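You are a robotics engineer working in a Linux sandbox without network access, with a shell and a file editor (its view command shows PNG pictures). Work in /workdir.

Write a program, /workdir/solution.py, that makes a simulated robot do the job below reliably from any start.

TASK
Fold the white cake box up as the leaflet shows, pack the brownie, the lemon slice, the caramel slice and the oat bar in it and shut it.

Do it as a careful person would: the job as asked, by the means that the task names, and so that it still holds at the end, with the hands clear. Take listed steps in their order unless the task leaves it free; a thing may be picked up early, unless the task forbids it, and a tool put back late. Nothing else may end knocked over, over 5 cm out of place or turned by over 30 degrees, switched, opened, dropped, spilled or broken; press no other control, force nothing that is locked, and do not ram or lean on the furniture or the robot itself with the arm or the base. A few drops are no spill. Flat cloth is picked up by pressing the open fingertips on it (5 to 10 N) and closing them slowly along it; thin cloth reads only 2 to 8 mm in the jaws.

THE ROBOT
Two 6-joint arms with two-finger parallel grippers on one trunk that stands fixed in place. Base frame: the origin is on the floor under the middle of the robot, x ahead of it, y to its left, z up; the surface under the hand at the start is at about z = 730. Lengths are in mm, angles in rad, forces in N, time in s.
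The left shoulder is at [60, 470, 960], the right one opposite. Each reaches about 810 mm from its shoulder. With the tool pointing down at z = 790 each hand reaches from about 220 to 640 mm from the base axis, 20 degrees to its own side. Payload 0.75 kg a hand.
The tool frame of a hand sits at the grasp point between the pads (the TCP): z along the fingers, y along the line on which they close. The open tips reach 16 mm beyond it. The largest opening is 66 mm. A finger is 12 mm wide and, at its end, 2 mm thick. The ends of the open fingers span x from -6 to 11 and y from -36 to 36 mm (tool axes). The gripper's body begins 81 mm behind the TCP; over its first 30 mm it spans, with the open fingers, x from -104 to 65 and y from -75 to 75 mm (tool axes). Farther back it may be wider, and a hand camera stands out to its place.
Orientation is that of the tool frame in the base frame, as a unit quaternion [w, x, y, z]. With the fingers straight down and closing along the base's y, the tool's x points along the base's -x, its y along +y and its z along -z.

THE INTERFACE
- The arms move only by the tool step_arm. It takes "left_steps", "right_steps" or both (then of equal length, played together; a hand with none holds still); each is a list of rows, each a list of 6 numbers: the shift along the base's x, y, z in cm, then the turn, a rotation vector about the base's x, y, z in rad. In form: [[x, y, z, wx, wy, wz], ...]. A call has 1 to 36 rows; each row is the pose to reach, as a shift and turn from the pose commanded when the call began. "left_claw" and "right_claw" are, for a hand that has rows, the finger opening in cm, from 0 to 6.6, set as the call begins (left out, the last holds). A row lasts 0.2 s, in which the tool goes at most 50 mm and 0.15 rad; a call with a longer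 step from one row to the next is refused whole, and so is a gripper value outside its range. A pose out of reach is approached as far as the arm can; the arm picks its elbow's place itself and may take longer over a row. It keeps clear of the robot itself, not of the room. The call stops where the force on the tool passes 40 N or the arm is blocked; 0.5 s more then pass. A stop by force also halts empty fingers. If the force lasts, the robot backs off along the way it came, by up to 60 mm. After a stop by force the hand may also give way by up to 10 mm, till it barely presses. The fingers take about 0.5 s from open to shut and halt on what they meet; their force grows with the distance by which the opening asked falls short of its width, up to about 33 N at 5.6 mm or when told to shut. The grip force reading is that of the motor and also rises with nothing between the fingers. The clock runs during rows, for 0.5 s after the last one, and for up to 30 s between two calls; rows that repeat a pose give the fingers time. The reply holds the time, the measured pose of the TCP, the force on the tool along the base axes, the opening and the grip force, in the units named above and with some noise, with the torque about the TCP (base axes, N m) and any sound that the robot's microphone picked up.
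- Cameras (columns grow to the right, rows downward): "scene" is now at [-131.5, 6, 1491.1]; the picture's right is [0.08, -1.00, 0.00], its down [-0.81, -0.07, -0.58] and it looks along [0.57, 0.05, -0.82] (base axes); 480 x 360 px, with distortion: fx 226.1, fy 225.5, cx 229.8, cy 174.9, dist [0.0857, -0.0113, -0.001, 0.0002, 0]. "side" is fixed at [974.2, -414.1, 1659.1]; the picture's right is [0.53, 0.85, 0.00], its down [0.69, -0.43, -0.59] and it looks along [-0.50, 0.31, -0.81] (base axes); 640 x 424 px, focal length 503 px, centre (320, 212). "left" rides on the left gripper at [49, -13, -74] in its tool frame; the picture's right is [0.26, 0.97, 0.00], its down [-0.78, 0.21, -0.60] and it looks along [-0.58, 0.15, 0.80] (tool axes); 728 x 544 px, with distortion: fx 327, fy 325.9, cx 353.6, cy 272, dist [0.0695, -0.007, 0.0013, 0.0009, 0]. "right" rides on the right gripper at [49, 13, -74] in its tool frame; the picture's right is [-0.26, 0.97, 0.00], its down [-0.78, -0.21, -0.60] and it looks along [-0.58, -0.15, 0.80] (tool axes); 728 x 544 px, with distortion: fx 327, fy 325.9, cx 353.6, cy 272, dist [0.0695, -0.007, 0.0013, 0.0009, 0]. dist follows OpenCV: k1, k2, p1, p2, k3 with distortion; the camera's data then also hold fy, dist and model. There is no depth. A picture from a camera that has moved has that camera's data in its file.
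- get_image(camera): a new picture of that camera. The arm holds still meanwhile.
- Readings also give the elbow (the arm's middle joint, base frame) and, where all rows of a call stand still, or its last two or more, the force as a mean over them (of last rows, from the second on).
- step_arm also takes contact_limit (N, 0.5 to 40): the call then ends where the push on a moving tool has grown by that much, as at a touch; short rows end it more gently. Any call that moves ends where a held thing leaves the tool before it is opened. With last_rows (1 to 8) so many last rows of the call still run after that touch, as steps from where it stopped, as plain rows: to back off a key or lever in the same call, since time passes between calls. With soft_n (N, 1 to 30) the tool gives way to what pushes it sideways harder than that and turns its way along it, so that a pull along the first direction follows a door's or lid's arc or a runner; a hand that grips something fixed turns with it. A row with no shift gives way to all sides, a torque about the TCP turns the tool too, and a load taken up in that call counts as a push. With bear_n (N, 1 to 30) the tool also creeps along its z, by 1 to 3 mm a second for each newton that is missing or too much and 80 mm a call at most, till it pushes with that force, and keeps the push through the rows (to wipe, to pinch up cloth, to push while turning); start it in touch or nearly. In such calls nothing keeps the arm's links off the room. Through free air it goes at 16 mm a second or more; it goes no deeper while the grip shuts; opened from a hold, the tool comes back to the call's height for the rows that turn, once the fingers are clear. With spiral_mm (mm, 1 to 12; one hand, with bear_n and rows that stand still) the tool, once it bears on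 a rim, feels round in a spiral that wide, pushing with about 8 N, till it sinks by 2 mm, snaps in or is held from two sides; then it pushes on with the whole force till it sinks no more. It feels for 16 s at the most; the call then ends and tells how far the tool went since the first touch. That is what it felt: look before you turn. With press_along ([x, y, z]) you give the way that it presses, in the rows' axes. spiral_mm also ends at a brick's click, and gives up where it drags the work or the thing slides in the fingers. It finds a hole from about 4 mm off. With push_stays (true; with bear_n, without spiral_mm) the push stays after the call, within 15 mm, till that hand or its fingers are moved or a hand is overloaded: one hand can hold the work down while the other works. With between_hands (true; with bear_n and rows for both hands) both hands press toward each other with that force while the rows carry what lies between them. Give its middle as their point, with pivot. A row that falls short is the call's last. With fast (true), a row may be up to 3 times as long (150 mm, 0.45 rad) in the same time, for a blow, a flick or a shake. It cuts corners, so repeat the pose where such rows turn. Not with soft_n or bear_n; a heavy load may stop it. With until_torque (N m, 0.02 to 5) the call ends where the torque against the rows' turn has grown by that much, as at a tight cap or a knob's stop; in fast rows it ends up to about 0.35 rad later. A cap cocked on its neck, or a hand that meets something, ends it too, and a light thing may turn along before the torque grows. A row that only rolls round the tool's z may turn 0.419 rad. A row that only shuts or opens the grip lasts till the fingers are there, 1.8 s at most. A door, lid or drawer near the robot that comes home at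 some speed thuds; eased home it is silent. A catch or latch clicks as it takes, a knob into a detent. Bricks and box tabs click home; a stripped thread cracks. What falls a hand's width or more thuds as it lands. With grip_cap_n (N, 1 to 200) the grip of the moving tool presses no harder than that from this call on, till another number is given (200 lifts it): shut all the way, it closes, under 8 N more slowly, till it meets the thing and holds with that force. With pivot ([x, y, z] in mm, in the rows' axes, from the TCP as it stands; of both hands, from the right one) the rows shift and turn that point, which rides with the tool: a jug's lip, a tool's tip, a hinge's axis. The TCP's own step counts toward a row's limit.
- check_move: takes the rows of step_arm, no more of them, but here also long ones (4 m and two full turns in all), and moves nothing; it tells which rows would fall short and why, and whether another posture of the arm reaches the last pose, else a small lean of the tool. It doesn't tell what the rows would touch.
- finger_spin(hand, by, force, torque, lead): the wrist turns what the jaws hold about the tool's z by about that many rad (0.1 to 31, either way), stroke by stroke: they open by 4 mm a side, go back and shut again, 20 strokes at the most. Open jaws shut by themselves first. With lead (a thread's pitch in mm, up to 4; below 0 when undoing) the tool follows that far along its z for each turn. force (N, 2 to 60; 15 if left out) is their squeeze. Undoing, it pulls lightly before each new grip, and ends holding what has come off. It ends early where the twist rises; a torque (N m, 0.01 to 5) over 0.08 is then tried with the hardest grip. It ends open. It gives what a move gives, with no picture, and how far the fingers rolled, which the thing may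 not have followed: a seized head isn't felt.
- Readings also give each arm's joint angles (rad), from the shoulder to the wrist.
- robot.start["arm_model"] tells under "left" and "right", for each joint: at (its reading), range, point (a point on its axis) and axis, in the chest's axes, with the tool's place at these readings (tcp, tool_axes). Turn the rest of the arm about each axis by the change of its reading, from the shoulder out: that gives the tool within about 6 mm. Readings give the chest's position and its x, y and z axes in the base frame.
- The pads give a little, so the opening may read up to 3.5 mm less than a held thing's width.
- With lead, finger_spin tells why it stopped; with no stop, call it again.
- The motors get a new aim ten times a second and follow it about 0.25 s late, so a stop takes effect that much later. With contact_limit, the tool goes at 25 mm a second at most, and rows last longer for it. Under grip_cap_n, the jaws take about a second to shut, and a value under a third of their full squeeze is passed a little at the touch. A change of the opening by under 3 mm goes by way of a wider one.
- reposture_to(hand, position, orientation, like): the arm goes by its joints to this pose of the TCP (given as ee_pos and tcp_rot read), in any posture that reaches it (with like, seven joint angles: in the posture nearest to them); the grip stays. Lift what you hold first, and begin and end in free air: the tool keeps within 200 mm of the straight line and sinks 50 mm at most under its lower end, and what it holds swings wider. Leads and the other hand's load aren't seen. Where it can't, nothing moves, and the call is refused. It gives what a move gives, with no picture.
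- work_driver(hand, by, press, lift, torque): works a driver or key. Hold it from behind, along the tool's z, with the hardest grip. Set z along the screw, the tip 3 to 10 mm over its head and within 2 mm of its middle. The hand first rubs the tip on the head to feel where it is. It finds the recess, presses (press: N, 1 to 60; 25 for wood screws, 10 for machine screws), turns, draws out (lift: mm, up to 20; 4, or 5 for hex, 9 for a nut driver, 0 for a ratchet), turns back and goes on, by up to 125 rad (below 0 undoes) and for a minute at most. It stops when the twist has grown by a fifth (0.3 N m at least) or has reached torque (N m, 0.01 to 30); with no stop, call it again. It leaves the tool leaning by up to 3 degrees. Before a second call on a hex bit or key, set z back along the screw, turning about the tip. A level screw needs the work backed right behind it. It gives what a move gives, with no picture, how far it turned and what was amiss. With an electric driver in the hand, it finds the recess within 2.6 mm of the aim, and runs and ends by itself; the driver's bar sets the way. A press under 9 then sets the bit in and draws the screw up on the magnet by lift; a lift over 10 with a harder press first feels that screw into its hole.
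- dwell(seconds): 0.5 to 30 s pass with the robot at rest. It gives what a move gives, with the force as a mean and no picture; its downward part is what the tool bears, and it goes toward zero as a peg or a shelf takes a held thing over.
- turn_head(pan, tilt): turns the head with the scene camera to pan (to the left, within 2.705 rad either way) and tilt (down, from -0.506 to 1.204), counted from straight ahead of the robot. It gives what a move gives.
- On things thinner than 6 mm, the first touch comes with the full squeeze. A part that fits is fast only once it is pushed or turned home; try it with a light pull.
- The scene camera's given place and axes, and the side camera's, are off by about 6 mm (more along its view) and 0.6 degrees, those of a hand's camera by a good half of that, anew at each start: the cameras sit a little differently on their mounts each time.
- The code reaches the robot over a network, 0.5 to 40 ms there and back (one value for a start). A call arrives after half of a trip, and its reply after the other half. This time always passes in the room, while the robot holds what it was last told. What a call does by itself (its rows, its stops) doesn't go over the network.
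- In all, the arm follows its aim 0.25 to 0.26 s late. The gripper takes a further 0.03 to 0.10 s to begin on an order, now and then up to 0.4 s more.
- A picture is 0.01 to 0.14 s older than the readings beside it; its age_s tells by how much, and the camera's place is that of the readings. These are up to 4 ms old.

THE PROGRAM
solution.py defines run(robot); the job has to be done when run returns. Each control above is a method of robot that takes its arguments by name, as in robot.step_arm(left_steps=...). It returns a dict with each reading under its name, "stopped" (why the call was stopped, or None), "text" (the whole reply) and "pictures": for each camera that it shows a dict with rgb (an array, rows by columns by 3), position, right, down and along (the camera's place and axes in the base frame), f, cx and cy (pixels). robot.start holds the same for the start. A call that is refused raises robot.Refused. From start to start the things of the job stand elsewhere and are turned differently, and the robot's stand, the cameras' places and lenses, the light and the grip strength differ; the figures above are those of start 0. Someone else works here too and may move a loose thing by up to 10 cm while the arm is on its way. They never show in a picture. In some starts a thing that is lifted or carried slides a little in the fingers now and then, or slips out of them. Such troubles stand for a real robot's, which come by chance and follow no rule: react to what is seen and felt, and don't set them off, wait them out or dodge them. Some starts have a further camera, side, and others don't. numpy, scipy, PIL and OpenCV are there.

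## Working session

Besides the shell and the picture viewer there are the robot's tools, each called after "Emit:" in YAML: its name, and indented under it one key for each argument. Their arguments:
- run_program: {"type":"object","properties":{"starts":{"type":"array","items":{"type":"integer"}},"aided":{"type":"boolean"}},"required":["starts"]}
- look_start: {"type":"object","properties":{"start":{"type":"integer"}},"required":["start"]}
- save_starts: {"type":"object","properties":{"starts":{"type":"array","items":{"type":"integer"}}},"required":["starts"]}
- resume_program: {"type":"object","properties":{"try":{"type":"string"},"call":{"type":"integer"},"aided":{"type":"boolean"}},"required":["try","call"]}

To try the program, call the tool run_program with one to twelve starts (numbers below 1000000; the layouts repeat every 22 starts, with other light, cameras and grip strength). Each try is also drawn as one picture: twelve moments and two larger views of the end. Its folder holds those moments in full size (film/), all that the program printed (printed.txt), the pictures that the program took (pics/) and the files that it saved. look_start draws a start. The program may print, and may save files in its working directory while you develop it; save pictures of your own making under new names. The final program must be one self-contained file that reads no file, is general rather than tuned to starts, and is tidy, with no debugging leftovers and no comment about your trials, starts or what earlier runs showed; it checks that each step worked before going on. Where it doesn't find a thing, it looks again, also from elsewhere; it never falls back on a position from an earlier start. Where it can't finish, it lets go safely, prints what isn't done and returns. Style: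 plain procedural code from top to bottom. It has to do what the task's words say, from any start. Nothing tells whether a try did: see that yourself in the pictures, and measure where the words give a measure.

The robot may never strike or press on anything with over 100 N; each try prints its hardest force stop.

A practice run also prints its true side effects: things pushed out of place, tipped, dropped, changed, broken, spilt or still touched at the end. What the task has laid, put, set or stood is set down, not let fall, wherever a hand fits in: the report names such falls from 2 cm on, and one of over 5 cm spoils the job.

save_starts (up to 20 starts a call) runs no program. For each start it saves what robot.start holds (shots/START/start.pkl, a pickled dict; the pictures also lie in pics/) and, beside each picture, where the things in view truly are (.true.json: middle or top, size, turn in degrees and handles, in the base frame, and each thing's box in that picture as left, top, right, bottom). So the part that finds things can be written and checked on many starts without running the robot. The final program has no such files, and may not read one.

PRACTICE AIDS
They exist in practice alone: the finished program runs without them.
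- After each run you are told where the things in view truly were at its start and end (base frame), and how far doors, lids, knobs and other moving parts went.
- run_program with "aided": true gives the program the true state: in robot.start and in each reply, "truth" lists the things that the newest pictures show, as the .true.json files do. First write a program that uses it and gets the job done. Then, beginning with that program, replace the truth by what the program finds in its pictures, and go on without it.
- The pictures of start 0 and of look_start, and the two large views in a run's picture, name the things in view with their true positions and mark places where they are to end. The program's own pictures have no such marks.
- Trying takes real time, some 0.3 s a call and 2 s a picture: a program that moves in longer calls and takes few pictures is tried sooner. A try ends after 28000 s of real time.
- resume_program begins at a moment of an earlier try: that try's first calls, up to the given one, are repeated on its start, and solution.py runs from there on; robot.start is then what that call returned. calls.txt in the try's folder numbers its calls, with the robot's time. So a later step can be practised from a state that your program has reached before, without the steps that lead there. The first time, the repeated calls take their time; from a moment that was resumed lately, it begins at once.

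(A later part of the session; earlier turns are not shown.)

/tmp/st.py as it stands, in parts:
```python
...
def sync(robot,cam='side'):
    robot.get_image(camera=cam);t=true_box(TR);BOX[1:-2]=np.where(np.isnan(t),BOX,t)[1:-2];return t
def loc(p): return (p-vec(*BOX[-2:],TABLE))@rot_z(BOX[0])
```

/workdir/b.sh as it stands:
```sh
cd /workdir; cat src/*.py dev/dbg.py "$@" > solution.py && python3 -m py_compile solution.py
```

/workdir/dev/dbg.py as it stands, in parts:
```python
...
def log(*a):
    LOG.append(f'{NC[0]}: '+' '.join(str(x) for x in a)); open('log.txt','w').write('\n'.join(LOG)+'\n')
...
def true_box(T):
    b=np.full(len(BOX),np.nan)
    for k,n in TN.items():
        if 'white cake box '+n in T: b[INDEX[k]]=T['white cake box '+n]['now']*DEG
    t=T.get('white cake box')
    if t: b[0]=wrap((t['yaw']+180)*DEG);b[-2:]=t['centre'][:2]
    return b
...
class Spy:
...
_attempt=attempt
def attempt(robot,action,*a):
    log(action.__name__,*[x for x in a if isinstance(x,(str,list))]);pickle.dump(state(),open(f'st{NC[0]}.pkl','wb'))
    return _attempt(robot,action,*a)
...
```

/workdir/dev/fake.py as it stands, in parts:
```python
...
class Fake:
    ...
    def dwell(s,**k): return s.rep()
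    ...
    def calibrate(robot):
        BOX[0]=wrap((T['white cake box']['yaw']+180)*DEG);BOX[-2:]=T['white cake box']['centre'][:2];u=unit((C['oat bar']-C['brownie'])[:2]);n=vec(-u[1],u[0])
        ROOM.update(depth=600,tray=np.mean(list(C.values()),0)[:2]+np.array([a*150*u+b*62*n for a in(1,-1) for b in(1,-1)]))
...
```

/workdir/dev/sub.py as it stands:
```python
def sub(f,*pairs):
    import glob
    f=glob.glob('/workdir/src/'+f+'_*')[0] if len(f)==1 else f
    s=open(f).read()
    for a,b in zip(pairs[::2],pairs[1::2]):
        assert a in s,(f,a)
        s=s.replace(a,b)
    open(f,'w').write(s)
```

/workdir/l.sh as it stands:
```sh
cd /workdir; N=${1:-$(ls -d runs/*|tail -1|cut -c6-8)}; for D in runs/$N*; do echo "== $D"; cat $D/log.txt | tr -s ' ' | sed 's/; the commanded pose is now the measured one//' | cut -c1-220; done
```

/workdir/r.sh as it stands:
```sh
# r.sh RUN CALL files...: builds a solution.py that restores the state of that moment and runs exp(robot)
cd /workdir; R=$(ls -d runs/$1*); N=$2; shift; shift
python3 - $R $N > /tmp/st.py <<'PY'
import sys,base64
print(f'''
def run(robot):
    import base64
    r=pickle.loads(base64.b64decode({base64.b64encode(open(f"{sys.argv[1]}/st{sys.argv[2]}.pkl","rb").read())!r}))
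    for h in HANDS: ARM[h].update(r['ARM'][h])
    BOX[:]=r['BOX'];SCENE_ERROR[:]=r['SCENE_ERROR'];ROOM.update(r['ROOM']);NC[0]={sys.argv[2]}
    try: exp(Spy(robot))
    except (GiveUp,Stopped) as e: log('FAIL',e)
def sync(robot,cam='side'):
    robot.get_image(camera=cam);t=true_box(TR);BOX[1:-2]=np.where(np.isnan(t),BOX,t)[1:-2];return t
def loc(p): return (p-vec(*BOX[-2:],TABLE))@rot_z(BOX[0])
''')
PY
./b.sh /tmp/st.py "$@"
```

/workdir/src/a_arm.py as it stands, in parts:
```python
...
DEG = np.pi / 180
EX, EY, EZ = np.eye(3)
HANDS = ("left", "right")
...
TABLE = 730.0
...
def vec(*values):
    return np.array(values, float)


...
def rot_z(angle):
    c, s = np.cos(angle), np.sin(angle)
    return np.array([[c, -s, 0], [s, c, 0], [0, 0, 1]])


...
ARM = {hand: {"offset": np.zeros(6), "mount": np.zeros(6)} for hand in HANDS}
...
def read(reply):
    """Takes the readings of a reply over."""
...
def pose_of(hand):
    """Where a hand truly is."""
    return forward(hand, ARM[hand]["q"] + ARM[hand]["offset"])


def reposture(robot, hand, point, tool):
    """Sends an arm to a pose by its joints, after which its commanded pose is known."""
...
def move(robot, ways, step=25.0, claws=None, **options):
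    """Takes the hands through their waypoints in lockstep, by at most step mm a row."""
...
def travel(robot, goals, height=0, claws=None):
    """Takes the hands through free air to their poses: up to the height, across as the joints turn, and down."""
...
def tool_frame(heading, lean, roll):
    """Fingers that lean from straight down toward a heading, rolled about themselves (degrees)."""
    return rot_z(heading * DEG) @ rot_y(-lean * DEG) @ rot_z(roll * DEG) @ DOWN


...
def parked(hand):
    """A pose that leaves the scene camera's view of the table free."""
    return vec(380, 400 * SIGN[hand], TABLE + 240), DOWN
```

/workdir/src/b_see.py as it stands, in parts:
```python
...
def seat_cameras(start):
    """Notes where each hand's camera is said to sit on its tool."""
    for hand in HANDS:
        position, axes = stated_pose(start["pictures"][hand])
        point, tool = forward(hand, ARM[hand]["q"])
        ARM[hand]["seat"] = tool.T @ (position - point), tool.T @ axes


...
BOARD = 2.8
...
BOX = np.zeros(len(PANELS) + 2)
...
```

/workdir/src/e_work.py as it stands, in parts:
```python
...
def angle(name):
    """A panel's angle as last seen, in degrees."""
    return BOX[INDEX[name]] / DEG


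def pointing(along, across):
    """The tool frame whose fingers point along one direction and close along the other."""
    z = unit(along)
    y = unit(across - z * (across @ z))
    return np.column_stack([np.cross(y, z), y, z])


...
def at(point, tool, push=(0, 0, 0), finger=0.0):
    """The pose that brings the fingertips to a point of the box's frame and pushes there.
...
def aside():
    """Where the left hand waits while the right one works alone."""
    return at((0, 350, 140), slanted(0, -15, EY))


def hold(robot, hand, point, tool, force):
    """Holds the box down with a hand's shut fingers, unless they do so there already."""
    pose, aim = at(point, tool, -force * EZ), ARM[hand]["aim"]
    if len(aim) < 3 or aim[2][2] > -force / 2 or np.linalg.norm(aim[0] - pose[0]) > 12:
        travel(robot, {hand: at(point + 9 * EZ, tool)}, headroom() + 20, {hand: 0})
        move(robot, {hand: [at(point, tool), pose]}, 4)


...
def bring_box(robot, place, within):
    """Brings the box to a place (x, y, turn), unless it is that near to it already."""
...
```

```bash
cd /workdir && cat > dev/x1.py <<'EOF'
def exp(robot):
    h='right';t0=sync(robot,h);off=(BOX-t0)[[0,-2,-1]]
    H1=vec(0, 100, BOARD), tool_frame(-70, 40, 0), 18
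    H2=vec(-20, 0, BOARD), tool_frame(-70, 42, 90), 18
    for names,crease,out,length,across,H,inset in((['top','inner'],vec(-15,144.5,0),EY,48.8,EY,None,8),(['far wall'],vec(101.6,-70,0),EX,51.2,-EX,H1,10),(['near wall'],vec(-101.6,-70,0),-EX,51.2,-EX,H1,10),
        (['far wing'],vec(97.1,-235,0),EX,43.2,-EX,H2,18),(['near wing'],vec(-97.1,-235,0),-EX,43.2,-EX,H2,18),(['flap'],vec(0,-301.3,0),-EY,43.2,EY,H2,18)):
        start=0
        def pose(lean, opening, force=0, height=0, inward=0, leverage=1):
            point, tool, push = at(crease + (BOARD + height) * EZ - inset * out, pointing(out * np.tan(lean * DEG) - EZ, across),-force * EZ - inward * out, -(out @ across) * opening / 2)
            return point, tool, push * vec(1, 1, 1, leverage, leverage, leverage)
        def span(lean):
            climb = min(0.8, np.sin(start * DEG) + inset * np.sin(lean * DEG) / length)
            return inset * np.cos(lean * DEG) + length * np.sqrt(1 - climb**2) - 1
        def st():
            p,R=pose_of(h);w=ARM[h]['width'];s=out@across;a,b=loc(p-R[:,1]*s*w/2)-crease,loc(p+R[:,1]*s*w/2)-crease
            return f"in {a@out:.1f},{a[2]:.1f} w{w:.0f} g{ARM[h]['grip']:.0f} F{ARM[h]['force']@out:.0f},{ARM[h]['force'][2]:.0f}|"
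        def sb():
            t=sync(robot,h);return f"a{sum(angle(n) for n in names):.0f} d{(t-BOX)[[0,-2,-1]]*vec(57,1,1)}|"
        if H is None: travel(robot,{'left':aside()},60)
        else: hold(robot,'left',*H)
        W=min(66,inset+length+6);level=-np.arcsin(2.3/(inset+length))/DEG
        def go(robot):
            travel(robot, {h: pose(level, W, 0, 8)}, 60, {h: W})
            move(robot, {h: [pose(level, W), pose(level, W, 10, leverage=0),pose(level, W, P0, leverage=0.4)]}, 3)
            move(robot, {h: [pose(level, span(0), P0, 0, IN, 0.4)] * 3}, 4, {h: length-10}, grip_cap_n=CAP);S.append(st())
            move(robot, {h: [pose(l,span(l),np.interp(l,(20,40),(P0,P1)),0,IN) for l in range(0,41,5)]},8);S.append(st());S.append(sb())
            robot.dwell(seconds=2);S.append(sb())
            move(robot, {"right": [pose(40, span(40), 0, 2)]}, claws={"right": span(40) + 2})
            move(robot, {"right": [pose(40, 66, 0, 5), pose(-2.5, 66, 0, 30)]}, 30, {"right": 66}, grip_cap_n=200);S.append(sb())
        S=[];_attempt(robot,go);log(names[0],*S)
        t=sync(robot,'side');BOX[[0,-2,-1]]=np.where(np.isnan(t),BOX,t)[[0,-2,-1]]+off
P0,P1,IN,CAP=25,16,3,12
EOF
./r.sh 061 63 dev/x1.py
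```

```text
(no output)
```

Emit:
resume_program:
  try: "061_start123"
  call: 63
  aided: true

```text
start 123: the program ran to its end; ended at 191 s after 9 calls; force stops 0; side effects: none; picture: runs/066_start123/film.png
truly, at the start (base frame, mm): white cake box middle [426.0, -54.0, 731.0], turned -171.0 degrees; brownie middle [276.0, 260.0, 746.0], turned -93.0 degrees; white cake box inside top [426.0, -56.0, 733.0], turned -171.0 degrees; lemon slice middle [348.0, 259.0, 744.0], turned -98.0 degrees; caramel slice middle [420.0, 253.0, 745.0], turned -100.0 degrees; oat bar middle [491.0, 239.0, 745.0], turned -94.0 degrees; small steel tray middle [383.0, 252.0, 735.0], turned -96.0 degrees; chimney biscuit middle [468.0, 478.0, 766.0], turned -90.0 degrees; white cake box right front ear middle [282.0, 36.0, 731.0], turned to -0.0 degrees (shut 90.0, open 0.0); white cake box right side middle [300.0, -75.0, 731.0], turned to 0.0 degrees (shut 90.0, open 0.0); forked tree biscuit middle [516.0, 478.0, 776.0], turned -90.0 degrees; white cake box inner wall middle [398.0, 113.0, 731.0], turned to -0.0 degrees (shut 90.0, open 0.0); white cake box front wall middle [407.0, 57.0, 731.0], turned to -0.0 degrees (shut 90.0, open 0.0); forked tree biscuit middle [564.0, 478.0, 776.0], turned -90.0 degrees; white cake box wall top middle [402.0, 85.0, 731.0], turned to -0.0 degrees (shut 90.0, open 0.0); white cake box right back ear middle [319.0, -185.0, 731.0], turned to 0.0 degrees (shut 90.0, open 0.0)
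truly, at the end (base frame, mm): white cake box middle [413.0, -142.0, 732.0], turned -178.0 degrees; brownie middle [276.0, 260.0, 746.0], turned -93.0 degrees; white cake box inside top [414.0, -144.0, 733.0], turned -178.0 degrees; lemon slice middle [348.0, 259.0, 744.0], turned -98.0 degrees; caramel slice middle [420.0, 253.0, 745.0], turned -100.0 degrees; oat bar middle [491.0, 239.0, 745.0], turned -94.0 degrees; white cake box wall top middle [408.0, -1.0, 732.0], turned to 0.5 degrees (shut 90.0, open 0.0); white cake box inner wall middle [407.0, 28.0, 732.0], turned to 0.0 degrees (shut 90.0, open 0.0); white cake box front wall middle [410.0, -30.0, 732.0], turned to 0.0 degrees (shut 90.0, open 0.0); white cake box right front ear middle [283.0, -34.0, 732.0], turned to 0.0 degrees (shut 90.0, open 0.0); white cake box left front ear middle [536.0, -25.0, 732.0], turned to 0.0 degrees (shut 90.0, open 0.0); white cake box right side middle [286.0, -146.0, 732.0], turned to 0.0 degrees (shut 90.0, open 0.0); white cake box left side middle [541.0, -137.0, 732.0], turned to 0.0 degrees (shut 90.0, open 0.0); small steel tray middle [383.0, 252.0, 735.0], turned -96.0 degrees; white cake box back wall middle [417.0, -254.0, 731.0], turned to -0.0 degrees (shut 90.0, open 0.0); white cake box right back ear middle [291.0, -258.0, 732.0], turned to 0.0 degrees (shut 90.0, open 0.0)
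truly, parts that move: white cake box right front ear turns from 90 (shut) to 0 (open) degrees: -0 at the start, -0 to -0 on the way, 0 at the end; white cake box right side turns from 90 (shut) to 0 (open) degrees: 0 at the start, 0 to 0 on the way, 0 at the end; white cake box inner wall turns from 90 (shut) to 0 (open) degrees: -0 at the start, -0 to -0 on the way, 0 at the end; white cake box front wall turns from 90 (shut) to 0 (open) degrees: -0 at the start, -0 to -0 on the way, 0 at the end; white cake box wall top turns from 90 (shut) to 0 (open) degrees: -0 at the start, -0 to 0.5 on the way, 0.5 at the end; white cake box right back ear turns from 90 (shut) to 0 (open) degrees: 0 at the start, 0 to 0 on the way, 0 at the end; white cake box back wall turns from 90 (shut) to 0 (open) degrees: -0 at the start, -0 to -0 on the way, -0 at the end; white cake box left front ear turns from 90 (shut) to 0 (open) degrees: 0 at the start, 0 to 0 on the way, 0 at the end
```

```bash
cd /workdir && ./l.sh
```

```text
== runs/066_start123
66: right hand out of reach, approached as far as the arm can: row 22 (row 22: joint 2 at its end (1 is at the shoulder); short by 9.0 mm and 0.0 rad)
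70: top
72: left hand out of reach, approached as far as the arm can: row 13 (row 13: the arm would meet the other arm; short by 11.0 mm and 0.052 rad)
72: FAIL out of reach
```

```bash
cd /workdir && python3 - <<'EOF'
import sys;sys.path.insert(0,'dev')
from sub import sub
sub('dev/x1.py',"(['top','inner'],vec(-15,144.5,0),EY,48.8,EY,None,8),","","43.2,EY,H2,18))","43.2,EY,H2,18),(['top','inner'],vec(-56,144.5,0),EY,51.5,EY,None,8))")
EOF
./r.sh 061 63 dev/x1.py
```

```text
(no output)
```

Emit:
resume_program:
  try: "061_start123"
  call: 63
  aided: true

```text
start 123: the program ran to its end; ended at 285 s after 67 calls; force stops 0; side effects: none; picture: runs/067_start123/film.png
truly, at the start (base frame, mm): white cake box middle [426.0, -54.0, 731.0], turned -171.0 degrees; brownie middle [276.0, 260.0, 746.0], turned -93.0 degrees; white cake box inside top [426.0, -56.0, 733.0], turned -171.0 degrees; lemon slice middle [348.0, 259.0, 744.0], turned -98.0 degrees; caramel slice middle [420.0, 253.0, 745.0], turned -100.0 degrees; oat bar middle [491.0, 239.0, 745.0], turned -94.0 degrees; small steel tray middle [383.0, 252.0, 735.0], turned -96.0 degrees; chimney biscuit middle [468.0, 478.0, 766.0], turned -90.0 degrees; white cake box right front ear middle [282.0, 36.0, 731.0], turned to -0.0 degrees (shut 90.0, open 0.0); white cake box right side middle [300.0, -75.0, 731.0], turned to 0.0 degrees (shut 90.0, open 0.0); forked tree biscuit middle [516.0, 478.0, 776.0], turned -90.0 degrees; white cake box inner wall middle [398.0, 113.0, 731.0], turned to -0.0 degrees (shut 90.0, open 0.0); white cake box front wall middle [407.0, 57.0, 731.0], turned to -0.0 degrees (shut 90.0, open 0.0); forked tree biscuit middle [564.0,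 478.0, 776.0], turned -90.0 degrees; white cake box wall top middle [402.0, 85.0, 731.0], turned to -0.0 degrees (shut 90.0, open 0.0); white cake box right back ear middle [319.0, -185.0, 731.0], turned to 0.0 degrees (shut 90.0, open 0.0)
truly, at the end (base frame, mm): white cake box middle [385.0, -96.0, 731.0], turned -178.0 degrees; brownie middle [276.0, 260.0, 746.0], turned -93.0 degrees; white cake box inside top [386.0, -98.0, 733.0], turned -178.0 degrees; lemon slice middle [348.0, 259.0, 744.0], turned -98.0 degrees; caramel slice middle [420.0, 253.0, 745.0], turned -100.0 degrees; oat bar middle [491.0, 239.0, 745.0], turned -94.0 degrees; white cake box inner wall middle [379.0, 73.0, 732.0], turned to -0.0 degrees (shut 90.0, open 0.0); white cake box wall top middle [380.0, 45.0, 732.0], turned to 0.4 degrees (shut 90.0, open 0.0); white cake box front wall middle [381.0, 16.0, 732.0], turned to 0.1 degrees (shut 90.0, open 0.0); white cake box right front ear middle [255.0, 11.0, 735.0], turned to -0.0 degrees (shut 90.0, open 0.0); small steel tray middle [383.0, 252.0, 735.0], turned -96.0 degrees; white cake box right side middle [259.0, -101.0, 735.0], turned to 7.1 degrees (shut 90.0, open 0.0); white cake box left front ear middle [508.0, 21.0, 732.0], turned to 0.2 degrees (shut 90.0, open 0.0); white cake box left side middle [513.0, -92.0, 732.0], turned to 1.9 degrees (shut 90.0, open 0.0); chimney biscuit middle [468.0, 478.0, 766.0], turned -90.0 degrees; forked tree biscuit middle [516.0, 478.0, 776.0], turned -90.0 degrees
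truly, parts that move: white cake box right front ear turns from 90 (shut) to 0 (open) degrees: -0 at the start, -0 to -0 on the way, -0 at the end; white cake box right side turns from 90 (shut) to 0 (open) degrees: 0 at the start, 0 to 7.1 on the way, 7.1 at the end; white cake box inner wall turns from 90 (shut) to 0 (open) degrees: -0 at the start, -0 to -0 on the way, -0 at the end; white cake box front wall turns from 90 (shut) to 0 (open) degrees: -0 at the start, -0.1 to 0.2 on the way, 0.1 at the end; white cake box wall top turns from 90 (shut) to 0 (open) degrees: -0 at the start, -0 to 0.5 on the way, 0.4 at the end; white cake box right back ear turns from 90 (shut) to 0 (open) degrees: 0 at the start, 0 to 0.1 on the way, 0.1 at the end; white cake box back wall turns from 90 (shut) to 0 (open) degrees: -0 at the start, -0 to 0.1 on the way, -0 at the end; white cake box left front ear turns from 90 (shut) to 0 (open) degrees: 0 at the start, 0 to 0.2 on the way, 0.2 at the end
```

```bash
cd /workdir && ./l.sh
```

```text
== runs/067_start123
76: far wall in -9.8,2.3 w60 g10 F15,18| in -10.2,3.9 w39 g0 F5,9| a2 d[ 0.2 0.7 -1.5]| a2 d[ 0.2 0.7 -1.5]| a2 d[ 0.2 0.7 -1.5]|
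87: near wall in -10.5,2.5 w62 g10 F8,28| in -10.4,3.7 w39 g0 F4,16| a7 d[ 0.2 -0.3 -0.5]| a7 d[ 0.2 -0.3 -0.5]| a7 d[ 0.2 -0.3 -0.5]|
94: right hand out of reach, approached as far as the arm can: row 8 (row 8: the arm can't take that pose from this posture; short by 6.0 mm and 0.052 rad)
98: far wing in -18.1,2.1 w57 g11 F10,21|
111: near wing in -17.7,2.4 w62 g10 F10,29| in -17.1,3.9 w32 g0 F4,10| a3 d[ 0.2 -0.3 -0.5]| a3 d[ 0.2 -0.3 -0.5]| a3 d[ 0.2 -0.3 -0.5]|
122: flap in -18.5,2.4 w62 g11 F4,21| in -18.5,3.5 w31 g0 F2,13| a0 d[ 0.2 -0.3 -0.5]| a0 d[ 0.2 -0.3 -0.5]| a0 d[ 0.2 -0.3 -0.5]|
125: right hand out of reach, approached as far as the arm can: row 22 (row 22: joint 2 at its end (1 is at the shoulder); short by 9.0 mm and 0.0 rad)
129: top
```

```bash
cd /workdir && python3 - <<'EOF'
import sys;sys.path.insert(0,'dev')
from sub import sub
sub('dev/x1.py',"(['far wing'],vec(97.1,-235,0),EX,43.2,-EX,H2,18),","","vec(-56,144.5,0),EY,51.5","vec(-85,144.5,0),EY,48.8",
"        S=[];_attempt(robot,go);log(names[0],*S)\n        t=sync(robot,'side');BOX[[0,-2,-1]]=np.where(np.isnan(t),BOX,t)[[0,-2,-1]]+off",
"""        for C2 in(15,18,22):
            S=[];_attempt(robot,go);log(names[0],C2,*S)
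            t=sync(robot,'scene');BOX[[0,-2,-1]]=np.where(np.isnan(t),BOX-0,t+np.r_[off[0],np.zeros(14),off[1:]])[[0,-2,-1]]
            start=sum(angle(n) for n in names)
            if start>9: break""",
"for l in range(0,41,5)]},8)","for l in range(0,41,5)]},8,{h:length-10},grip_cap_n=C2)","t=sync(robot,h);return","t=sync(robot,h);t=sync(robot,'side') if np.isnan(t[0]) else t;return","robot.dwell(seconds=2);S.append(sb())","robot.dwell(seconds=2)")
EOF
./r.sh 061 63 dev/x1.py
```

```text
(no output)
```

Emit:
resume_program:
  try: "061_start123"
  call: 63
  aided: true

```text
start 123: the program ran to its end; ended at 342 s after 107 calls; force stops 1, the hardest at 40 N; side effects: none; picture: runs/068_start123/film.png
truly, at the start (base frame, mm): white cake box middle [426.0, -54.0, 731.0], turned -171.0 degrees; brownie middle [276.0, 260.0, 746.0], turned -93.0 degrees; white cake box inside top [426.0, -56.0, 733.0], turned -171.0 degrees; lemon slice middle [348.0, 259.0, 744.0], turned -98.0 degrees; caramel slice middle [420.0, 253.0, 745.0], turned -100.0 degrees; oat bar middle [491.0, 239.0, 745.0], turned -94.0 degrees; small steel tray middle [383.0, 252.0, 735.0], turned -96.0 degrees; chimney biscuit middle [468.0, 478.0, 766.0], turned -90.0 degrees; white cake box right front ear middle [282.0, 36.0, 731.0], turned to -0.0 degrees (shut 90.0, open 0.0); white cake box right side middle [300.0, -75.0, 731.0], turned to 0.0 degrees (shut 90.0, open 0.0); forked tree biscuit middle [516.0, 478.0, 776.0], turned -90.0 degrees; white cake box inner wall middle [398.0, 113.0, 731.0], turned to -0.0 degrees (shut 90.0, open 0.0); white cake box front wall middle [407.0, 57.0, 731.0], turned to -0.0 degrees (shut 90.0, open 0.0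); forked tree biscuit middle [564.0, 478.0, 776.0], turned -90.0 degrees; white cake box wall top middle [402.0, 85.0, 731.0], turned to -0.0 degrees (shut 90.0, open 0.0); white cake box right back ear middle [319.0, -185.0, 731.0], turned to 0.0 degrees (shut 90.0, open 0.0)
truly, at the end (base frame, mm): white cake box middle [407.0, -141.0, 732.0], turned -174.0 degrees; brownie middle [276.0, 260.0, 746.0], turned -93.0 degrees; white cake box inside top [407.0, -143.0, 733.0], turned -174.0 degrees; lemon slice middle [348.0, 259.0, 744.0], turned -98.0 degrees; caramel slice middle [420.0, 253.0, 745.0], turned -100.0 degrees; oat bar middle [491.0, 239.0, 745.0], turned -94.0 degrees; white cake box inner wall middle [388.0, 27.0, 737.0], turned to 13.4 degrees (shut 90.0, open 0.0); white cake box right front ear middle [268.0, -43.0, 737.0], turned to 0.0 degrees (shut 90.0, open 0.0); white cake box wall top middle [391.0, -1.0, 731.0], turned to -0.0 degrees (shut 90.0, open 0.0); white cake box front wall middle [394.0, -30.0, 732.0], turned to -0.1 degrees (shut 90.0, open 0.0); small steel tray middle [383.0, 252.0, 735.0], turned -96.0 degrees; white cake box right side middle [281.0, -155.0, 737.0], turned to 11.6 degrees (shut 90.0, open 0.0); white cake box left front ear middle [519.0, -15.0, 740.0], turned to 0.0 degrees (shut 90.0, open 0.0); white cake box left side middle [531.0, -127.0, 740.0], turned to 19.6 degrees (shut 90.0, open 0.0); chimney biscuit middle [468.0, 478.0, 766.0], turned -90.0 degrees; white cake box right back ear middle [293.0, -266.0, 737.0], turned to 0.1 degrees (shut 90.0, open 0.0)
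truly, parts that move: white cake box right front ear turns from 90 (shut) to 0 (open) degrees: -0 at the start, -0 to -0 on the way, 0 at the end; white cake box right side turns from 90 (shut) to 0 (open) degrees: 0 at the start, 0 to 11.6 on the way, 11.6 at the end; white cake box inner wall turns from 90 (shut) to 0 (open) degrees: -0 at the start, -0.8 to 33.8 on the way, 13.4 at the end; white cake box front wall turns from 90 (shut) to 0 (open) degrees: -0 at the start, -0.3 to 0.1 on the way, -0.1 at the end; white cake box wall top turns from 90 (shut) to 0 (open) degrees: -0 at the start, -0.2 to 10 on the way, -0 at the end; white cake box right back ear turns from 90 (shut) to 0 (open) degrees: 0 at the start, 0 to 0.1 on the way, 0.1 at the end; white cake box back wall turns from 90 (shut) to 0 (open) degrees: -0 at the start, -0 to 0.1 on the way, 0 at the end; white cake box left front ear turns from 90 (shut) to 0 (open) degrees: 0 at the start, 0 to 0 on the way, 0 at the end
```

```bash
cd /workdir && ./l.sh
```

```text
== runs/068_start123
75: far wall 15 in -8.9,2.5 w59 g10 F14,18| in -9.3,3.9 w39 g0 F7,7| a2 d[ 0.2 0.7 -1.5]| a2 d[ 0.2 0.7 -1.5]|
85: far wall 18 in -10.6,2.3 w59 g11 F12,18| in -4.9,5.4 w46 g11 F8,11| a44 d[-1.8 -4.3 -1.5]| a20 d[-1.8 -4.3 -1.5]|
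95: near wall 15 in -10.4,2.4 w62 g11 F8,29| in -10.2,3.6 w40 g0 F4,15| a11 d[ 0.2 -0.3 -0.5]| a11 d[ 0.2 -0.3 -0.5]|
107: near wing 15 in -16.4,2.1 w60 g10 F11,33| in -16.2,3.6 w32 g0 F4,10| a0 d[ 1.2 -5.3 7.5]| a0 d[ 1.2 -5.3 6.5]|
117: near wing 18 in -17.0,2.3 w60 g11 F7,31| in -16.8,3.5 w31 g0 F3,13| a4 d[ 0.2 -0.3 -0.5]| a4 d[ 0.2 -0.3 -0.5]|
122: STOP stopped in row 7 (left hand): the force on the tool passed its limit at 40 N (the readings are from after the stop); the commanded pose is now the mea
126: near wing 22 in -18.6,2.2 w61 g10 F10,35|
138: flap 15 in -18.3,2.2 w63 g11 F3,13| in -18.8,3.7 w32 g0 F2,12| a2 d[ 0.2 -0.3 -1.5]| a2 d[ 0.2 -0.3 -1.5]|
148: flap 18 in -17.8,2.2 w61 g10 F5,20| in 2.0,4.4 w39 g14 F12,18| a45 d[ 0.2 -0.3 -0.5]| a21 d[ 0.2 -0.3 -0.5]|
159: top 15 in -8.4,2.8 w63 g10 F15,18| in -7.1,3.8 w37 g0 F4,11| a0 d[ 1.2 -5.3 1.5]| a0 d[ 2.2 -4.3 -1.5]|
169: top 18 in -7.6,2.9 w56 g11 F14,19| in -5.6,6.2 w45 g13 F6,12| a43 d[ 1.2 2.7 -3.5]| a13 d[ 1.2 4.7 -6.5]|
```

```bash
cd /workdir && cat > dev/x2.py <<'EOF'
def exp(robot):
    h='right';t0=sync(robot,h);off=(BOX-t0)[[0,-2,-1]]
    H1=vec(0, 100, BOARD), tool_frame(-70, 40, 0), 18
    for names,crease,out,length,across,H,inset,CAP,P0 in((['far wall'],vec(101.6,-70,0),EX,51.2,-EX,H1,10,15,22),(['near wall'],vec(-101.6,-70,0),-EX,51.2,-EX,H1,10,12,22),
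        (['near wing'],vec(-97.1,-235,0),-EX,43.2,-EX,H1,18,25,22),(['flap'],vec(0,-301.3,0),-EY,43.2,EY,H1,18,15,22)):
        start=0
        def pose(lean, opening, force=0, height=0, inward=0, leverage=1):
            point, tool, push = at(crease + (BOARD + height) * EZ - inset * out, pointing(out * np.tan(lean * DEG) - EZ, across),-force * EZ - inward * out, -(out @ across) * opening / 2)
            return point, tool, push * vec(1, 1, 1, leverage, leverage, leverage)
        def span(lean):
            climb = min(0.8, np.sin(start * DEG) + inset * np.sin(lean * DEG) / length)
            return inset * np.cos(lean * DEG) + length * np.sqrt(1 - climb**2) - 1
        def st():
            sync(robot,h);A=angle(names[0])
            p,R=pose_of(h);w=ARM[h]['width'];s=out@across;a,b=loc(p-R[:,1]*s*w/2)-crease,loc(p+R[:,1]*s*w/2)-crease
            return f"a{A:.1f} s{b[2]-length*np.sin(A*DEG):.1f} w{w:.1f} g{ARM[h]['grip']:.0f}|"
        hold(robot,'left',*H)
        W=66;level=-2.4
        def go(robot):
            travel(robot, {h: pose(level, W, 0, 8)}, 60, {h: W})
            move(robot, {h: [pose(level, W), pose(level, W, 10, leverage=0),pose(level, W, P0, leverage=0.4)]}, 3)
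            move(robot, {h: [pose(level, span(0), P0, 0, 3, 0.4)] * 3}, 4, {h: length-8}, grip_cap_n=CAP);S.append(st())
            for l in range(2,35,4):
                move(robot, {h: [pose(l,span(l),np.interp(l,(20,40),(P0,14)),0,3)]},8);S.append(st())
                if ARM[h]['grip']<2: break
            move(robot, {"right": [pose(l, span(l), 0, 2)]}, claws={"right": span(l) + 2})
            move(robot, {"right": [pose(l, 66, 0, 5), pose(-2.5, 66, 0, 30)]}, 30, {"right": 66}, grip_cap_n=200)
        S=[];_attempt(robot,go);log(names[0][:6],*S)
        t=sync(robot,'side');BOX[[0,-2,-1]]=np.where(np.isnan(t),BOX-0,t+np.r_[off[0],np.zeros(14),off[1:]])[[0,-2,-1]]
EOF
./r.sh 061 63 dev/x2.py; sed -i 's/cut -c1-220/cut -c1-260/' l.sh
```

```text
(no output)
```

Emit:
resume_program:
  try: "061_start123"
  call: 63
  aided: true

```text
start 123: the program ran to its end; ended at 247 s after 81 calls; force stops 0; side effects: bake box front is still touched; picture: runs/069_start123/film.png
truly, at the start (base frame, mm): white cake box middle [426.0, -54.0, 731.0], turned -171.0 degrees; brownie middle [276.0, 260.0, 746.0], turned -93.0 degrees; white cake box inside top [426.0, -56.0, 733.0], turned -171.0 degrees; lemon slice middle [348.0, 259.0, 744.0], turned -98.0 degrees; caramel slice middle [420.0, 253.0, 745.0], turned -100.0 degrees; oat bar middle [491.0, 239.0, 745.0], turned -94.0 degrees; small steel tray middle [383.0, 252.0, 735.0], turned -96.0 degrees; chimney biscuit middle [468.0, 478.0, 766.0], turned -90.0 degrees; white cake box right front ear middle [282.0, 36.0, 731.0], turned to -0.0 degrees (shut 90.0, open 0.0); white cake box right side middle [300.0, -75.0, 731.0], turned to 0.0 degrees (shut 90.0, open 0.0); forked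 tree biscuit middle [516.0, 478.0, 776.0], turned -90.0 degrees; white cake box inner wall middle [398.0, 113.0, 731.0], turned to -0.0 degrees (shut 90.0, open 0.0); white cake box front wall middle [407.0, 57.0, 731.0], turned to -0.0 degrees (shut 90.0, open 0.0); forked tree biscuit middle [564.0, 478.0, 776.0], turned -90.0 degrees; white cake box wall top middle [402.0, 85.0, 731.0], turned to -0.0 degrees (shut 90.0, open 0.0); white cake box right back ear middle [319.0, -185.0, 731.0], turned to 0.0 degrees (shut 90.0, open 0.0)
truly, at the end (base frame, mm): white cake box middle [415.0, -144.0, 732.0], turned -178.0 degrees; brownie middle [276.0, 260.0, 746.0], turned -93.0 degrees; white cake box inside top [415.0, -145.0, 733.0], turned -178.0 degrees; lemon slice middle [348.0, 259.0, 744.0], turned -98.0 degrees; caramel slice middle [420.0, 253.0, 745.0], turned -100.0 degrees; oat bar middle [491.0, 239.0, 745.0], turned -94.0 degrees; white cake box front wall middle [411.0, -31.0, 731.0], turned to 0.1 degrees (shut 90.0, open 0.0); white cake box wall top middle [409.0, -3.0, 731.0], turned to 0.5 degrees (shut 90.0, open 0.0); white cake box lid flap middle [428.0, -464.0, 737.0], turned to 15.3 degrees (shut 90.0, open 0.0); white cake box inner wall middle [408.0, 26.0, 732.0], turned to -0.0 degrees (shut 90.0, open 0.0); white cake box lid middle [424.0, -363.0, 732.0], turned to 0.4 degrees (shut 90.0, open 0.0); white cake box right front ear middle [284.0, -36.0, 737.0], turned to 0.0 degrees (shut 90.0, open 0.0); white cake box left lid wing middle [541.0, -361.0, 732.0], turned to 0.2 degrees (shut 90.0, open 0.0); white cake box right lid wing middle [307.0, -371.0, 733.0], turned to 5.3 degrees (shut 90.0, open 0.0); white cake box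 right side middle [288.0, -149.0, 737.0], turned to 12.0 degrees (shut 90.0, open 0.0); white cake box left side middle [542.0, -139.0, 732.0], turned to 1.2 degrees (shut 90.0, open 0.0)
truly, parts that move: white cake box right front ear turns from 90 (shut) to 0 (open) degrees: -0 at the start, -0 to -0 on the way, 0 at the end; white cake box right side turns from 90 (shut) to 0 (open) degrees: 0 at the start, 0 to 34.4 on the way, 12 at the end; white cake box inner wall turns from 90 (shut) to 0 (open) degrees: -0 at the start, -0 to -0 on the way, -0 at the end; white cake box front wall turns from 90 (shut) to 0 (open) degrees: -0 at the start, -0.1 to 0.1 on the way, 0.1 at the end; white cake box wall top turns from 90 (shut) to 0 (open) degrees: -0 at the start, -0 to 0.5 on the way, 0.5 at the end; white cake box right back ear turns from 90 (shut) to 0 (open) degrees: 0 at the start, 0 to 0.1 on the way, 0 at the end; white cake box back wall turns from 90 (shut) to 0 (open) degrees: -0 at the start, -0.5 to 0.1 on the way, -0.5 at the end; white cake box left front ear turns from 90 (shut) to 0 (open) degrees: 0 at the start, 0 to 0 on the way, 0 at the end
```

```bash
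cd /workdir && ./l.sh
```

```text
== runs/069_start123
80: far wa a0.6 s-0.5 w59.4 g13| a5.4 s-0.3 w59.0 g13| a9.8 s-0.4 w59.0 g13| a14.5 s-0.4 w58.5 g12| a1.1 s12.0 w45.4 g0|
103: near w a0.1 s-0.1 w63.3 g10| a5.2 s-0.3 w62.9 g10| a10.4 s-0.5 w62.9 g10| a15.4 s-0.4 w62.4 g11| a20.2 s-0.5 w62.1 g10| a25.5 s-0.4 w61.8 g10| a30.2 s-0.5 w61.1 g10| a34.4 s-0.2 w59.4 g10| a12.1 s12.4 w41.6 g0|
118: near w a0.7 s-0.2 w61.6 g21| a6.6 s-0.6 w61.1 g22| a12.5 s-0.3 w60.8 g22| a18.0 s-0.4 w60.2 g22| a5.3 s6.6 w33.9 g0|
143: flap a0.5 s-0.5 w60.7 g13| a6.3 s-0.6 w60.9 g14| a12.2 s-0.7 w60.1 g12| a17.8 s-0.8 w59.4 g13| a23.5 s-0.7 w59.4 g12| a29.0 s-0.4 w58.4 g11| a34.8 s-0.6 w57.7 g12| a36.4 s-0.5 w49.7 g10| a35.9 s-0.2 w42.8 g9| a37.6 s-0.2 w40.6 g8|
```

```bash
cd /workdir && cat > dev/pre.py <<'EOF'
def sync(robot,cam='side'):
    if cam=='side' and 'side' not in robot.start['pictures']: cam='scene'
    robot.get_image(camera=cam);t=true_box(TR);BOX[1:-2]=np.where(np.isnan(t),BOX,t)[1:-2];return t
def loc(p): return (p-vec(*BOX[-2:],TABLE))@rot_z(BOX[0])
def run(robot):
    robot=Spy(robot);read(robot.start);seat_cameras(robot.start)
    for hand in HANDS: reposture(robot, hand, *parked(hand))
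    try:
        calibrate(robot);bring_box(robot,vec(400,-150,0),14);attempt(robot,exp)
    except GiveUp as e: log(e)
EOF
./b.sh dev/pre.py dev/x2.py; grep -l "\['S" runs/0[2-5]*/log.txt | head -0; grep -h "^\[\|\['" runs/0[1-5]*/log.txt 2>/dev/null | grep -E "\] -?[0-9]+$" | tr '\n' ' ' | cut -c1-900
```

```text
['Sn'] 0 ['Sn'] 20 ['Sn'] 0 ['Sn'] 20 ['Sf'] 0 ['Sf'] 4 ['Sf'] 19 ['Sn'] 0 ['Sn'] 20 ['Sf'] 0 ['Sf'] 4 ['Sf'] 18 ['Wn'] 0 ['Wn'] 26 ['Wf'] 0 ['Wf'] 10 ['Wf'] 22 ['Fl'] 0 ['Fl'] 1 ['Fl'] 26 ['Wn'] 0 ['Wn'] 27 ['Wf'] 0 ['Wf'] 0 ['Wf'] 5 ['Wf'] 17 ['Fl'] 0 ['Fl'] 24 ['Wn'] 0 ['Wn'] 0 ['Wn'] 0 ['Wn'] 0 ['Wf'] 0 ['Wf'] 6 ['Wf'] 23 ['Fl'] 0 ['Fl'] 9 ['Fl'] 30 ['Wn'] 0 ['Wn'] 0 ['Wn'] 26 ['Wf'] 0 ['Wf'] 5 ['Wf'] 22 ['Fl'] 0 ['Fl'] 22 ['Wn'] 0 ['Wn'] 0 ['Wn'] 22 ['Wf'] 0 ['Wf'] 8 ['Wf'] 22 ['Fl'] 0 ['Fl'] 20 ['Wn'] 0 ['Wn'] 21 ['Wf'] 0 ['Wf'] 4 ['Wf'] 21 ['Fl'] 0 ['Fl'] 21 
```

Emit:
run_program:
  starts: [13]
  aided: true

```text
start 13: the program ran to its end; ended at 228 s after 153 calls; force stops 1, the hardest at 40 N; side effects: bake box front is still touched; picture: runs/070_start13/film.png
truly, at the start (base frame, mm): white cake box middle [426.0, -54.0, 731.0], turned -171.0 degrees; brownie middle [276.0, 260.0, 746.0], turned -93.0 degrees; white cake box inside top [426.0, -56.0, 733.0], turned -171.0 degrees; lemon slice middle [348.0, 259.0, 744.0], turned -98.0 degrees; caramel slice middle [420.0, 253.0, 745.0], turned -100.0 degrees; oat bar middle [491.0, 239.0, 745.0], turned -94.0 degrees; chimney biscuit middle [468.0, 478.0, 766.0], turned -90.0 degrees; white cake box right front ear middle [282.0, 36.0, 731.0], turned to -0.0 degrees (shut 90.0, open 0.0); white cake box right side middle [300.0, -75.0, 731.0], turned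 to 0.0 degrees (shut 90.0, open 0.0); forked tree biscuit middle [516.0, 478.0, 776.0], turned -90.0 degrees; forked tree biscuit middle [564.0, 478.0, 776.0], turned -90.0 degrees; white cake box front wall middle [407.0, 57.0, 731.0], turned to -0.0 degrees (shut 90.0, open 0.0); white cake box wall top middle [402.0, 85.0, 731.0], turned to -0.0 degrees (shut 90.0, open 0.0); snowman biscuit middle [516.0, 563.0, 775.0], turned -90.0 degrees; white cake box right back ear middle [319.0, -185.0, 731.0], turned to 0.0 degrees (shut 90.0, open 0.0); fence biscuit middle [468.0, 563.0, 760.0], turned -90.0 degrees
truly, at the end (base frame, mm): white cake box middle [409.0, -148.0, 732.0], turned 180.0 degrees; brownie middle [276.0, 260.0, 746.0], turned -93.0 degrees; white cake box inside top [409.0, -150.0, 733.0], turned 180.0 degrees; lemon slice middle [348.0, 259.0, 744.0], turned -98.0 degrees; caramel slice middle [420.0, 253.0, 745.0], turned -100.0 degrees; oat bar middle [491.0, 239.0, 745.0], turned -94.0 degrees; white cake box front wall middle [409.0, -36.0, 731.0], turned to 0.0 degrees (shut 90.0, open 0.0); white cake box wall top middle [409.0, -7.0, 731.0], turned to 0.8 degrees (shut 90.0, open 0.0); white cake box lid flap middle [407.0, -470.0, 736.0], turned to 13.5 degrees (shut 90.0, open 0.0); white cake box inner wall middle [409.0, 21.0, 732.0], turned to -0.0 degrees (shut 90.0, open 0.0); white cake box lid middle [408.0, -368.0, 732.0], turned to 0.2 degrees (shut 90.0, open 0.0); white cake box right front ear middle [283.0, -35.0, 739.0], turned to 0.0 degrees (shut 90.0, open 0.0); white cake box left front ear middle [536.0, -36.0, 736.0], turned to 0.1 degrees (shut 90.0, open 0.0); white cake box left lid wing middle [525.0, -372.0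, 732.0], turned to 0.3 degrees (shut 90.0, open 0.0); white cake box right side middle [283.0, -148.0, 739.0], turned to 17.7 degrees (shut 90.0, open 0.0); white cake box right lid wing middle [291.0, -371.0, 732.0], turned to 0.9 degrees (shut 90.0, open 0.0)
truly, parts that move: white cake box right front ear turns from 90 (shut) to 0 (open) degrees: -0 at the start, -0 to -0 on the way, 0 at the end; white cake box right side turns from 90 (shut) to 0 (open) degrees: 0 at the start, 0 to 43.8 on the way, 17.7 at the end; white cake box front wall turns from 90 (shut) to 0 (open) degrees: -0 at the start, -0.1 to 0.1 on the way, 0 at the end; white cake box wall top turns from 90 (shut) to 0 (open) degrees: -0 at the start, -0 to 0.8 on the way, 0.8 at the end; white cake box right back ear turns from 90 (shut) to 0 (open) degrees: 0 at the start, 0 to 0.1 on the way, 0.1 at the end; white cake box lid flap turns from 90 (shut) to 0 (open) degrees: 0 at the start, 0 to 37.1 on the way, 13.5 at the end; white cake box right lid wing turns from 90 (shut) to 0 (open) degrees: 0 at the start, 0 to 11.7 on the way, 0.9 at the end; white cake box lid turns from 90 (shut) to 0 (open) degrees: 0 at the start, -0.1 to 0.3 on the way, 0.2 at the end
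```

```bash
cd /workdir && ./l.sh
```

```text
== runs/070_start13
49: drag_blank
54: see x=410 y=-145 | err 
54: exp
78: STOP stopped in row 1 (right hand): the held thing left the tool
82: far wa a0.7 s-0.1 w58.4 g14| a5.5 s-0.2 w58.5 g14| a10.1 s-0.2 w58.4 g13| a15.1 s-0.3 w57.9 g15| a18.0 s0.1 w51.2 g11| a20.3 s0.1 w47.7 g15| a24.1 s-0.0 w47.6 g14| a28.0 s0.1 w47.6 g15| a32.0 s0.3 w46.9 g13|
109: near w a0.2 s-0.1 w62.4 g12| a5.4 s-0.1 w62.3 g11| a10.4 s-0.4 w61.8 g11| a15.2 s-0.3 w61.7 g12| a19.7 s-0.2 w61.2 g12| a24.5 s-0.3 w60.4 g11| a30.0 s-0.3 w60.2 g12| a34.6 s-0.4 w59.7 g10| a39.2 s-0.3 w58.7 g11| a43.8 s-0.3 w57.0 g10|
121: STOP stopped in row 1 (right hand): the force on the tool passed its limit at 40 N (the readings are from after the stop); the commanded pose is now the me
125: near w a0.7 s-0.3 w59.1 g26| a6.7 s-0.4 w59.3 g25| a11.7 s-0.2 w58.8 g25| a0.9 s7.9 w34.5 g0|
152: flap a0.5 s-0.5 w58.3 g15| a6.1 s-0.3 w58.3 g14| a12.1 s-0.3 w56.4 g15| a16.9 s-0.6 w56.4 g14| a22.5 s-0.5 w55.9 g14| a27.6 s-0.7 w55.7 g15| a32.6 s-0.7 w53.5 g13| a33.4 s-0.5 w45.5 g10| a33.2 s-0.1 w39.7 g10| a37.1 s-0.2 w39.7 g9|
```

```bash
cd /workdir && python3 - <<'EOF'
import sys;sys.path.insert(0,'dev')
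from sub import sub
sub('dev/x1.py',"        start=0\n","        start=0;inset=2\n","in(15,18,22)","in(15,15)","P0,P1,IN,CAP=25,16,3,12","P0,P1,IN,CAP=21,10,3,15",",8,{h:length-10},grip_cap_n=C2)",",8)","inset+length+6","inset+length+7","arcsin(2.3","arcsin(2.6")
EOF
./r.sh 061 63 dev/x1.py
```

```text
(no output)
```

Emit:
resume_program:
  try: "061_start123"
  call: 63
  aided: true

```text
start 123: the program ran to its end; ended at 318 s after 86 calls; force stops 1, the hardest at 40 N; side effects: none; picture: runs/071_start123/film.png
truly, at the start (base frame, mm): white cake box middle [426.0, -54.0, 731.0], turned -171.0 degrees; brownie middle [276.0, 260.0, 746.0], turned -93.0 degrees; white cake box inside top [426.0, -56.0, 733.0], turned -171.0 degrees; lemon slice middle [348.0, 259.0, 744.0], turned -98.0 degrees; caramel slice middle [420.0, 253.0, 745.0], turned -100.0 degrees; oat bar middle [491.0, 239.0, 745.0], turned -94.0 degrees; small steel tray middle [383.0, 252.0, 735.0], turned -96.0 degrees; chimney biscuit middle [468.0, 478.0, 766.0], turned -90.0 degrees; white cake box right front ear middle [282.0, 36.0, 731.0], turned to -0.0 degrees (shut 90.0, open 0.0); white cake box right side middle [300.0, -75.0, 731.0], turned to 0.0 degrees (shut 90.0, open 0.0); forked tree biscuit middle [516.0, 478.0, 776.0], turned -90.0 degrees; white cake box inner wall middle [398.0, 113.0, 731.0], turned to -0.0 degrees (shut 90.0, open 0.0); white cake box front wall middle [407.0, 57.0, 731.0], turned to -0.0 degrees (shut 90.0, open 0.0); forked tree biscuit middle [564.0, 478.0, 776.0], turned -90.0 degrees; white cake box wall top middle [402.0, 85.0, 731.0], turned to -0.0 degrees (shut 90.0, open 0.0); white cake box right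 back ear middle [319.0, -185.0, 731.0], turned to 0.0 degrees (shut 90.0, open 0.0)
truly, at the end (base frame, mm): white cake box middle [412.0, -134.0, 732.0], turned -175.0 degrees; brownie middle [276.0, 260.0, 746.0], turned -93.0 degrees; white cake box inside top [412.0, -135.0, 733.0], turned -175.0 degrees; lemon slice middle [348.0, 259.0, 744.0], turned -98.0 degrees; caramel slice middle [420.0, 253.0, 745.0], turned -100.0 degrees; oat bar middle [491.0, 239.0, 745.0], turned -94.0 degrees; white cake box inner wall middle [398.0, 34.0, 739.0], turned to 18.4 degrees (shut 90.0, open 0.0); white cake box right front ear middle [277.0, -31.0, 740.0], turned to 0.0 degrees (shut 90.0, open 0.0); white cake box wall top middle [400.0, 7.0, 732.0], turned to -0.1 degrees (shut 90.0, open 0.0); white cake box front wall middle [403.0, -22.0, 732.0], turned to -0.1 degrees (shut 90.0, open 0.0); small steel tray middle [383.0, 252.0, 735.0], turned -96.0 degrees; white cake box right side middle [286.0, -144.0, 740.0], turned to 19.3 degrees (shut 90.0, open 0.0); white cake box left front ear middle [528.0, -11.0, 741.0], turned to 0.0 degrees (shut 90.0, open 0.0); white cake box left side middle [537.0, -124.0, 741.0], turned to 21.3 degrees (shut 90.0, open 0.0); chimney biscuit middle [468.0, 478.0, 766.0], turned -90.0 degrees; white cake box right back ear middle [295.0, -255.0, 740.0], turned to 0.1 degrees (shut 90.0, open 0.0)
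truly, parts that move: white cake box right front ear turns from 90 (shut) to 0 (open) degrees: -0 at the start, -0 to -0 on the way, 0 at the end; white cake box right side turns from 90 (shut) to 0 (open) degrees: 0 at the start, 0 to 43.1 on the way, 19.3 at the end; white cake box inner wall turns from 90 (shut) to 0 (open) degrees: -0 at the start, -0 to 41.4 on the way, 18.4 at the end; white cake box front wall turns from 90 (shut) to 0 (open) degrees: -0 at the start, -0.3 to 0.1 on the way, -0.1 at the end; white cake box wall top turns from 90 (shut) to 0 (open) degrees: -0 at the start, -0.9 to 8.1 on the way, -0.1 at the end; white cake box right back ear turns from 90 (shut) to 0 (open) degrees: 0 at the start, 0 to 0.1 on the way, 0.1 at the end; white cake box back wall turns from 90 (shut) to 0 (open) degrees: -0 at the start, -0.1 to 0.1 on the way, 0 at the end; white cake box left front ear turns from 90 (shut) to 0 (open) degrees: 0 at the start, 0 to 0 on the way, 0 at the end
```

```bash
cd /workdir && ./l.sh
```

```text
== runs/071_start123
75: far wall 15 in -0.5,2.3 w50 g13 F14,14| in -1.0,3.5 w45 g0 F10,1| a4 d[-0.8 -1.3 -2.5]| a4 d[-0.8 -1.3 -2.5]|
85: far wall 15 in -0.3,2.3 w49 g15 F9,15| in 0.5,5.2 w46 g11 F7,6| a46 d[ 0.2 -0.3 -0.5]| a21 d[ 0.2 -0.3 -0.5]|
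95: near wall 15 in 0.7,2.4 w52 g15 F10,25| in 2.6,4.3 w47 g12 F14,20| a43 d[ 0.2 -0.3 -0.5]| a19 d[ 0.2 -0.3 -0.5]|
101: STOP stopped in row 2 (right hand): the force on the tool passed its limit at 40 N (the readings are from after the stop); the commanded pose is now the me
105: near wing 15
115: near wing 15 in 1.8,2.3 w45 g14 F13,31| in 0.8,4.2 w39 g13 F11,18| a43 d[0.2 1.7 0.5]| a20 d[0.2 5.7 1.5]|
127: flap 15 in 0.1,2.3 w44 g15 F6,14| in 3.9,4.9 w38 g11 F8,18| a43 d[ 0.2 -0.3 -1.5]| a20 d[ 0.2 -0.3 -1.5]|
138: top 15 in -1.8,2.6 w52 g14 F14,13| in -4.1,4.0 w38 g0 F3,5| a7 d[ 1.2 -4.3 2.5]| a8 d[ 1.2 -4.3 1.5]|
148: top 15 in -0.1,2.8 w49 g14 F16,15| in -1.8,6.9 w43 g9 F4,10| a50 d[ 2.2 3.7 -0.5]| a18 d[ 2.2 4.7 -2.5]|
```

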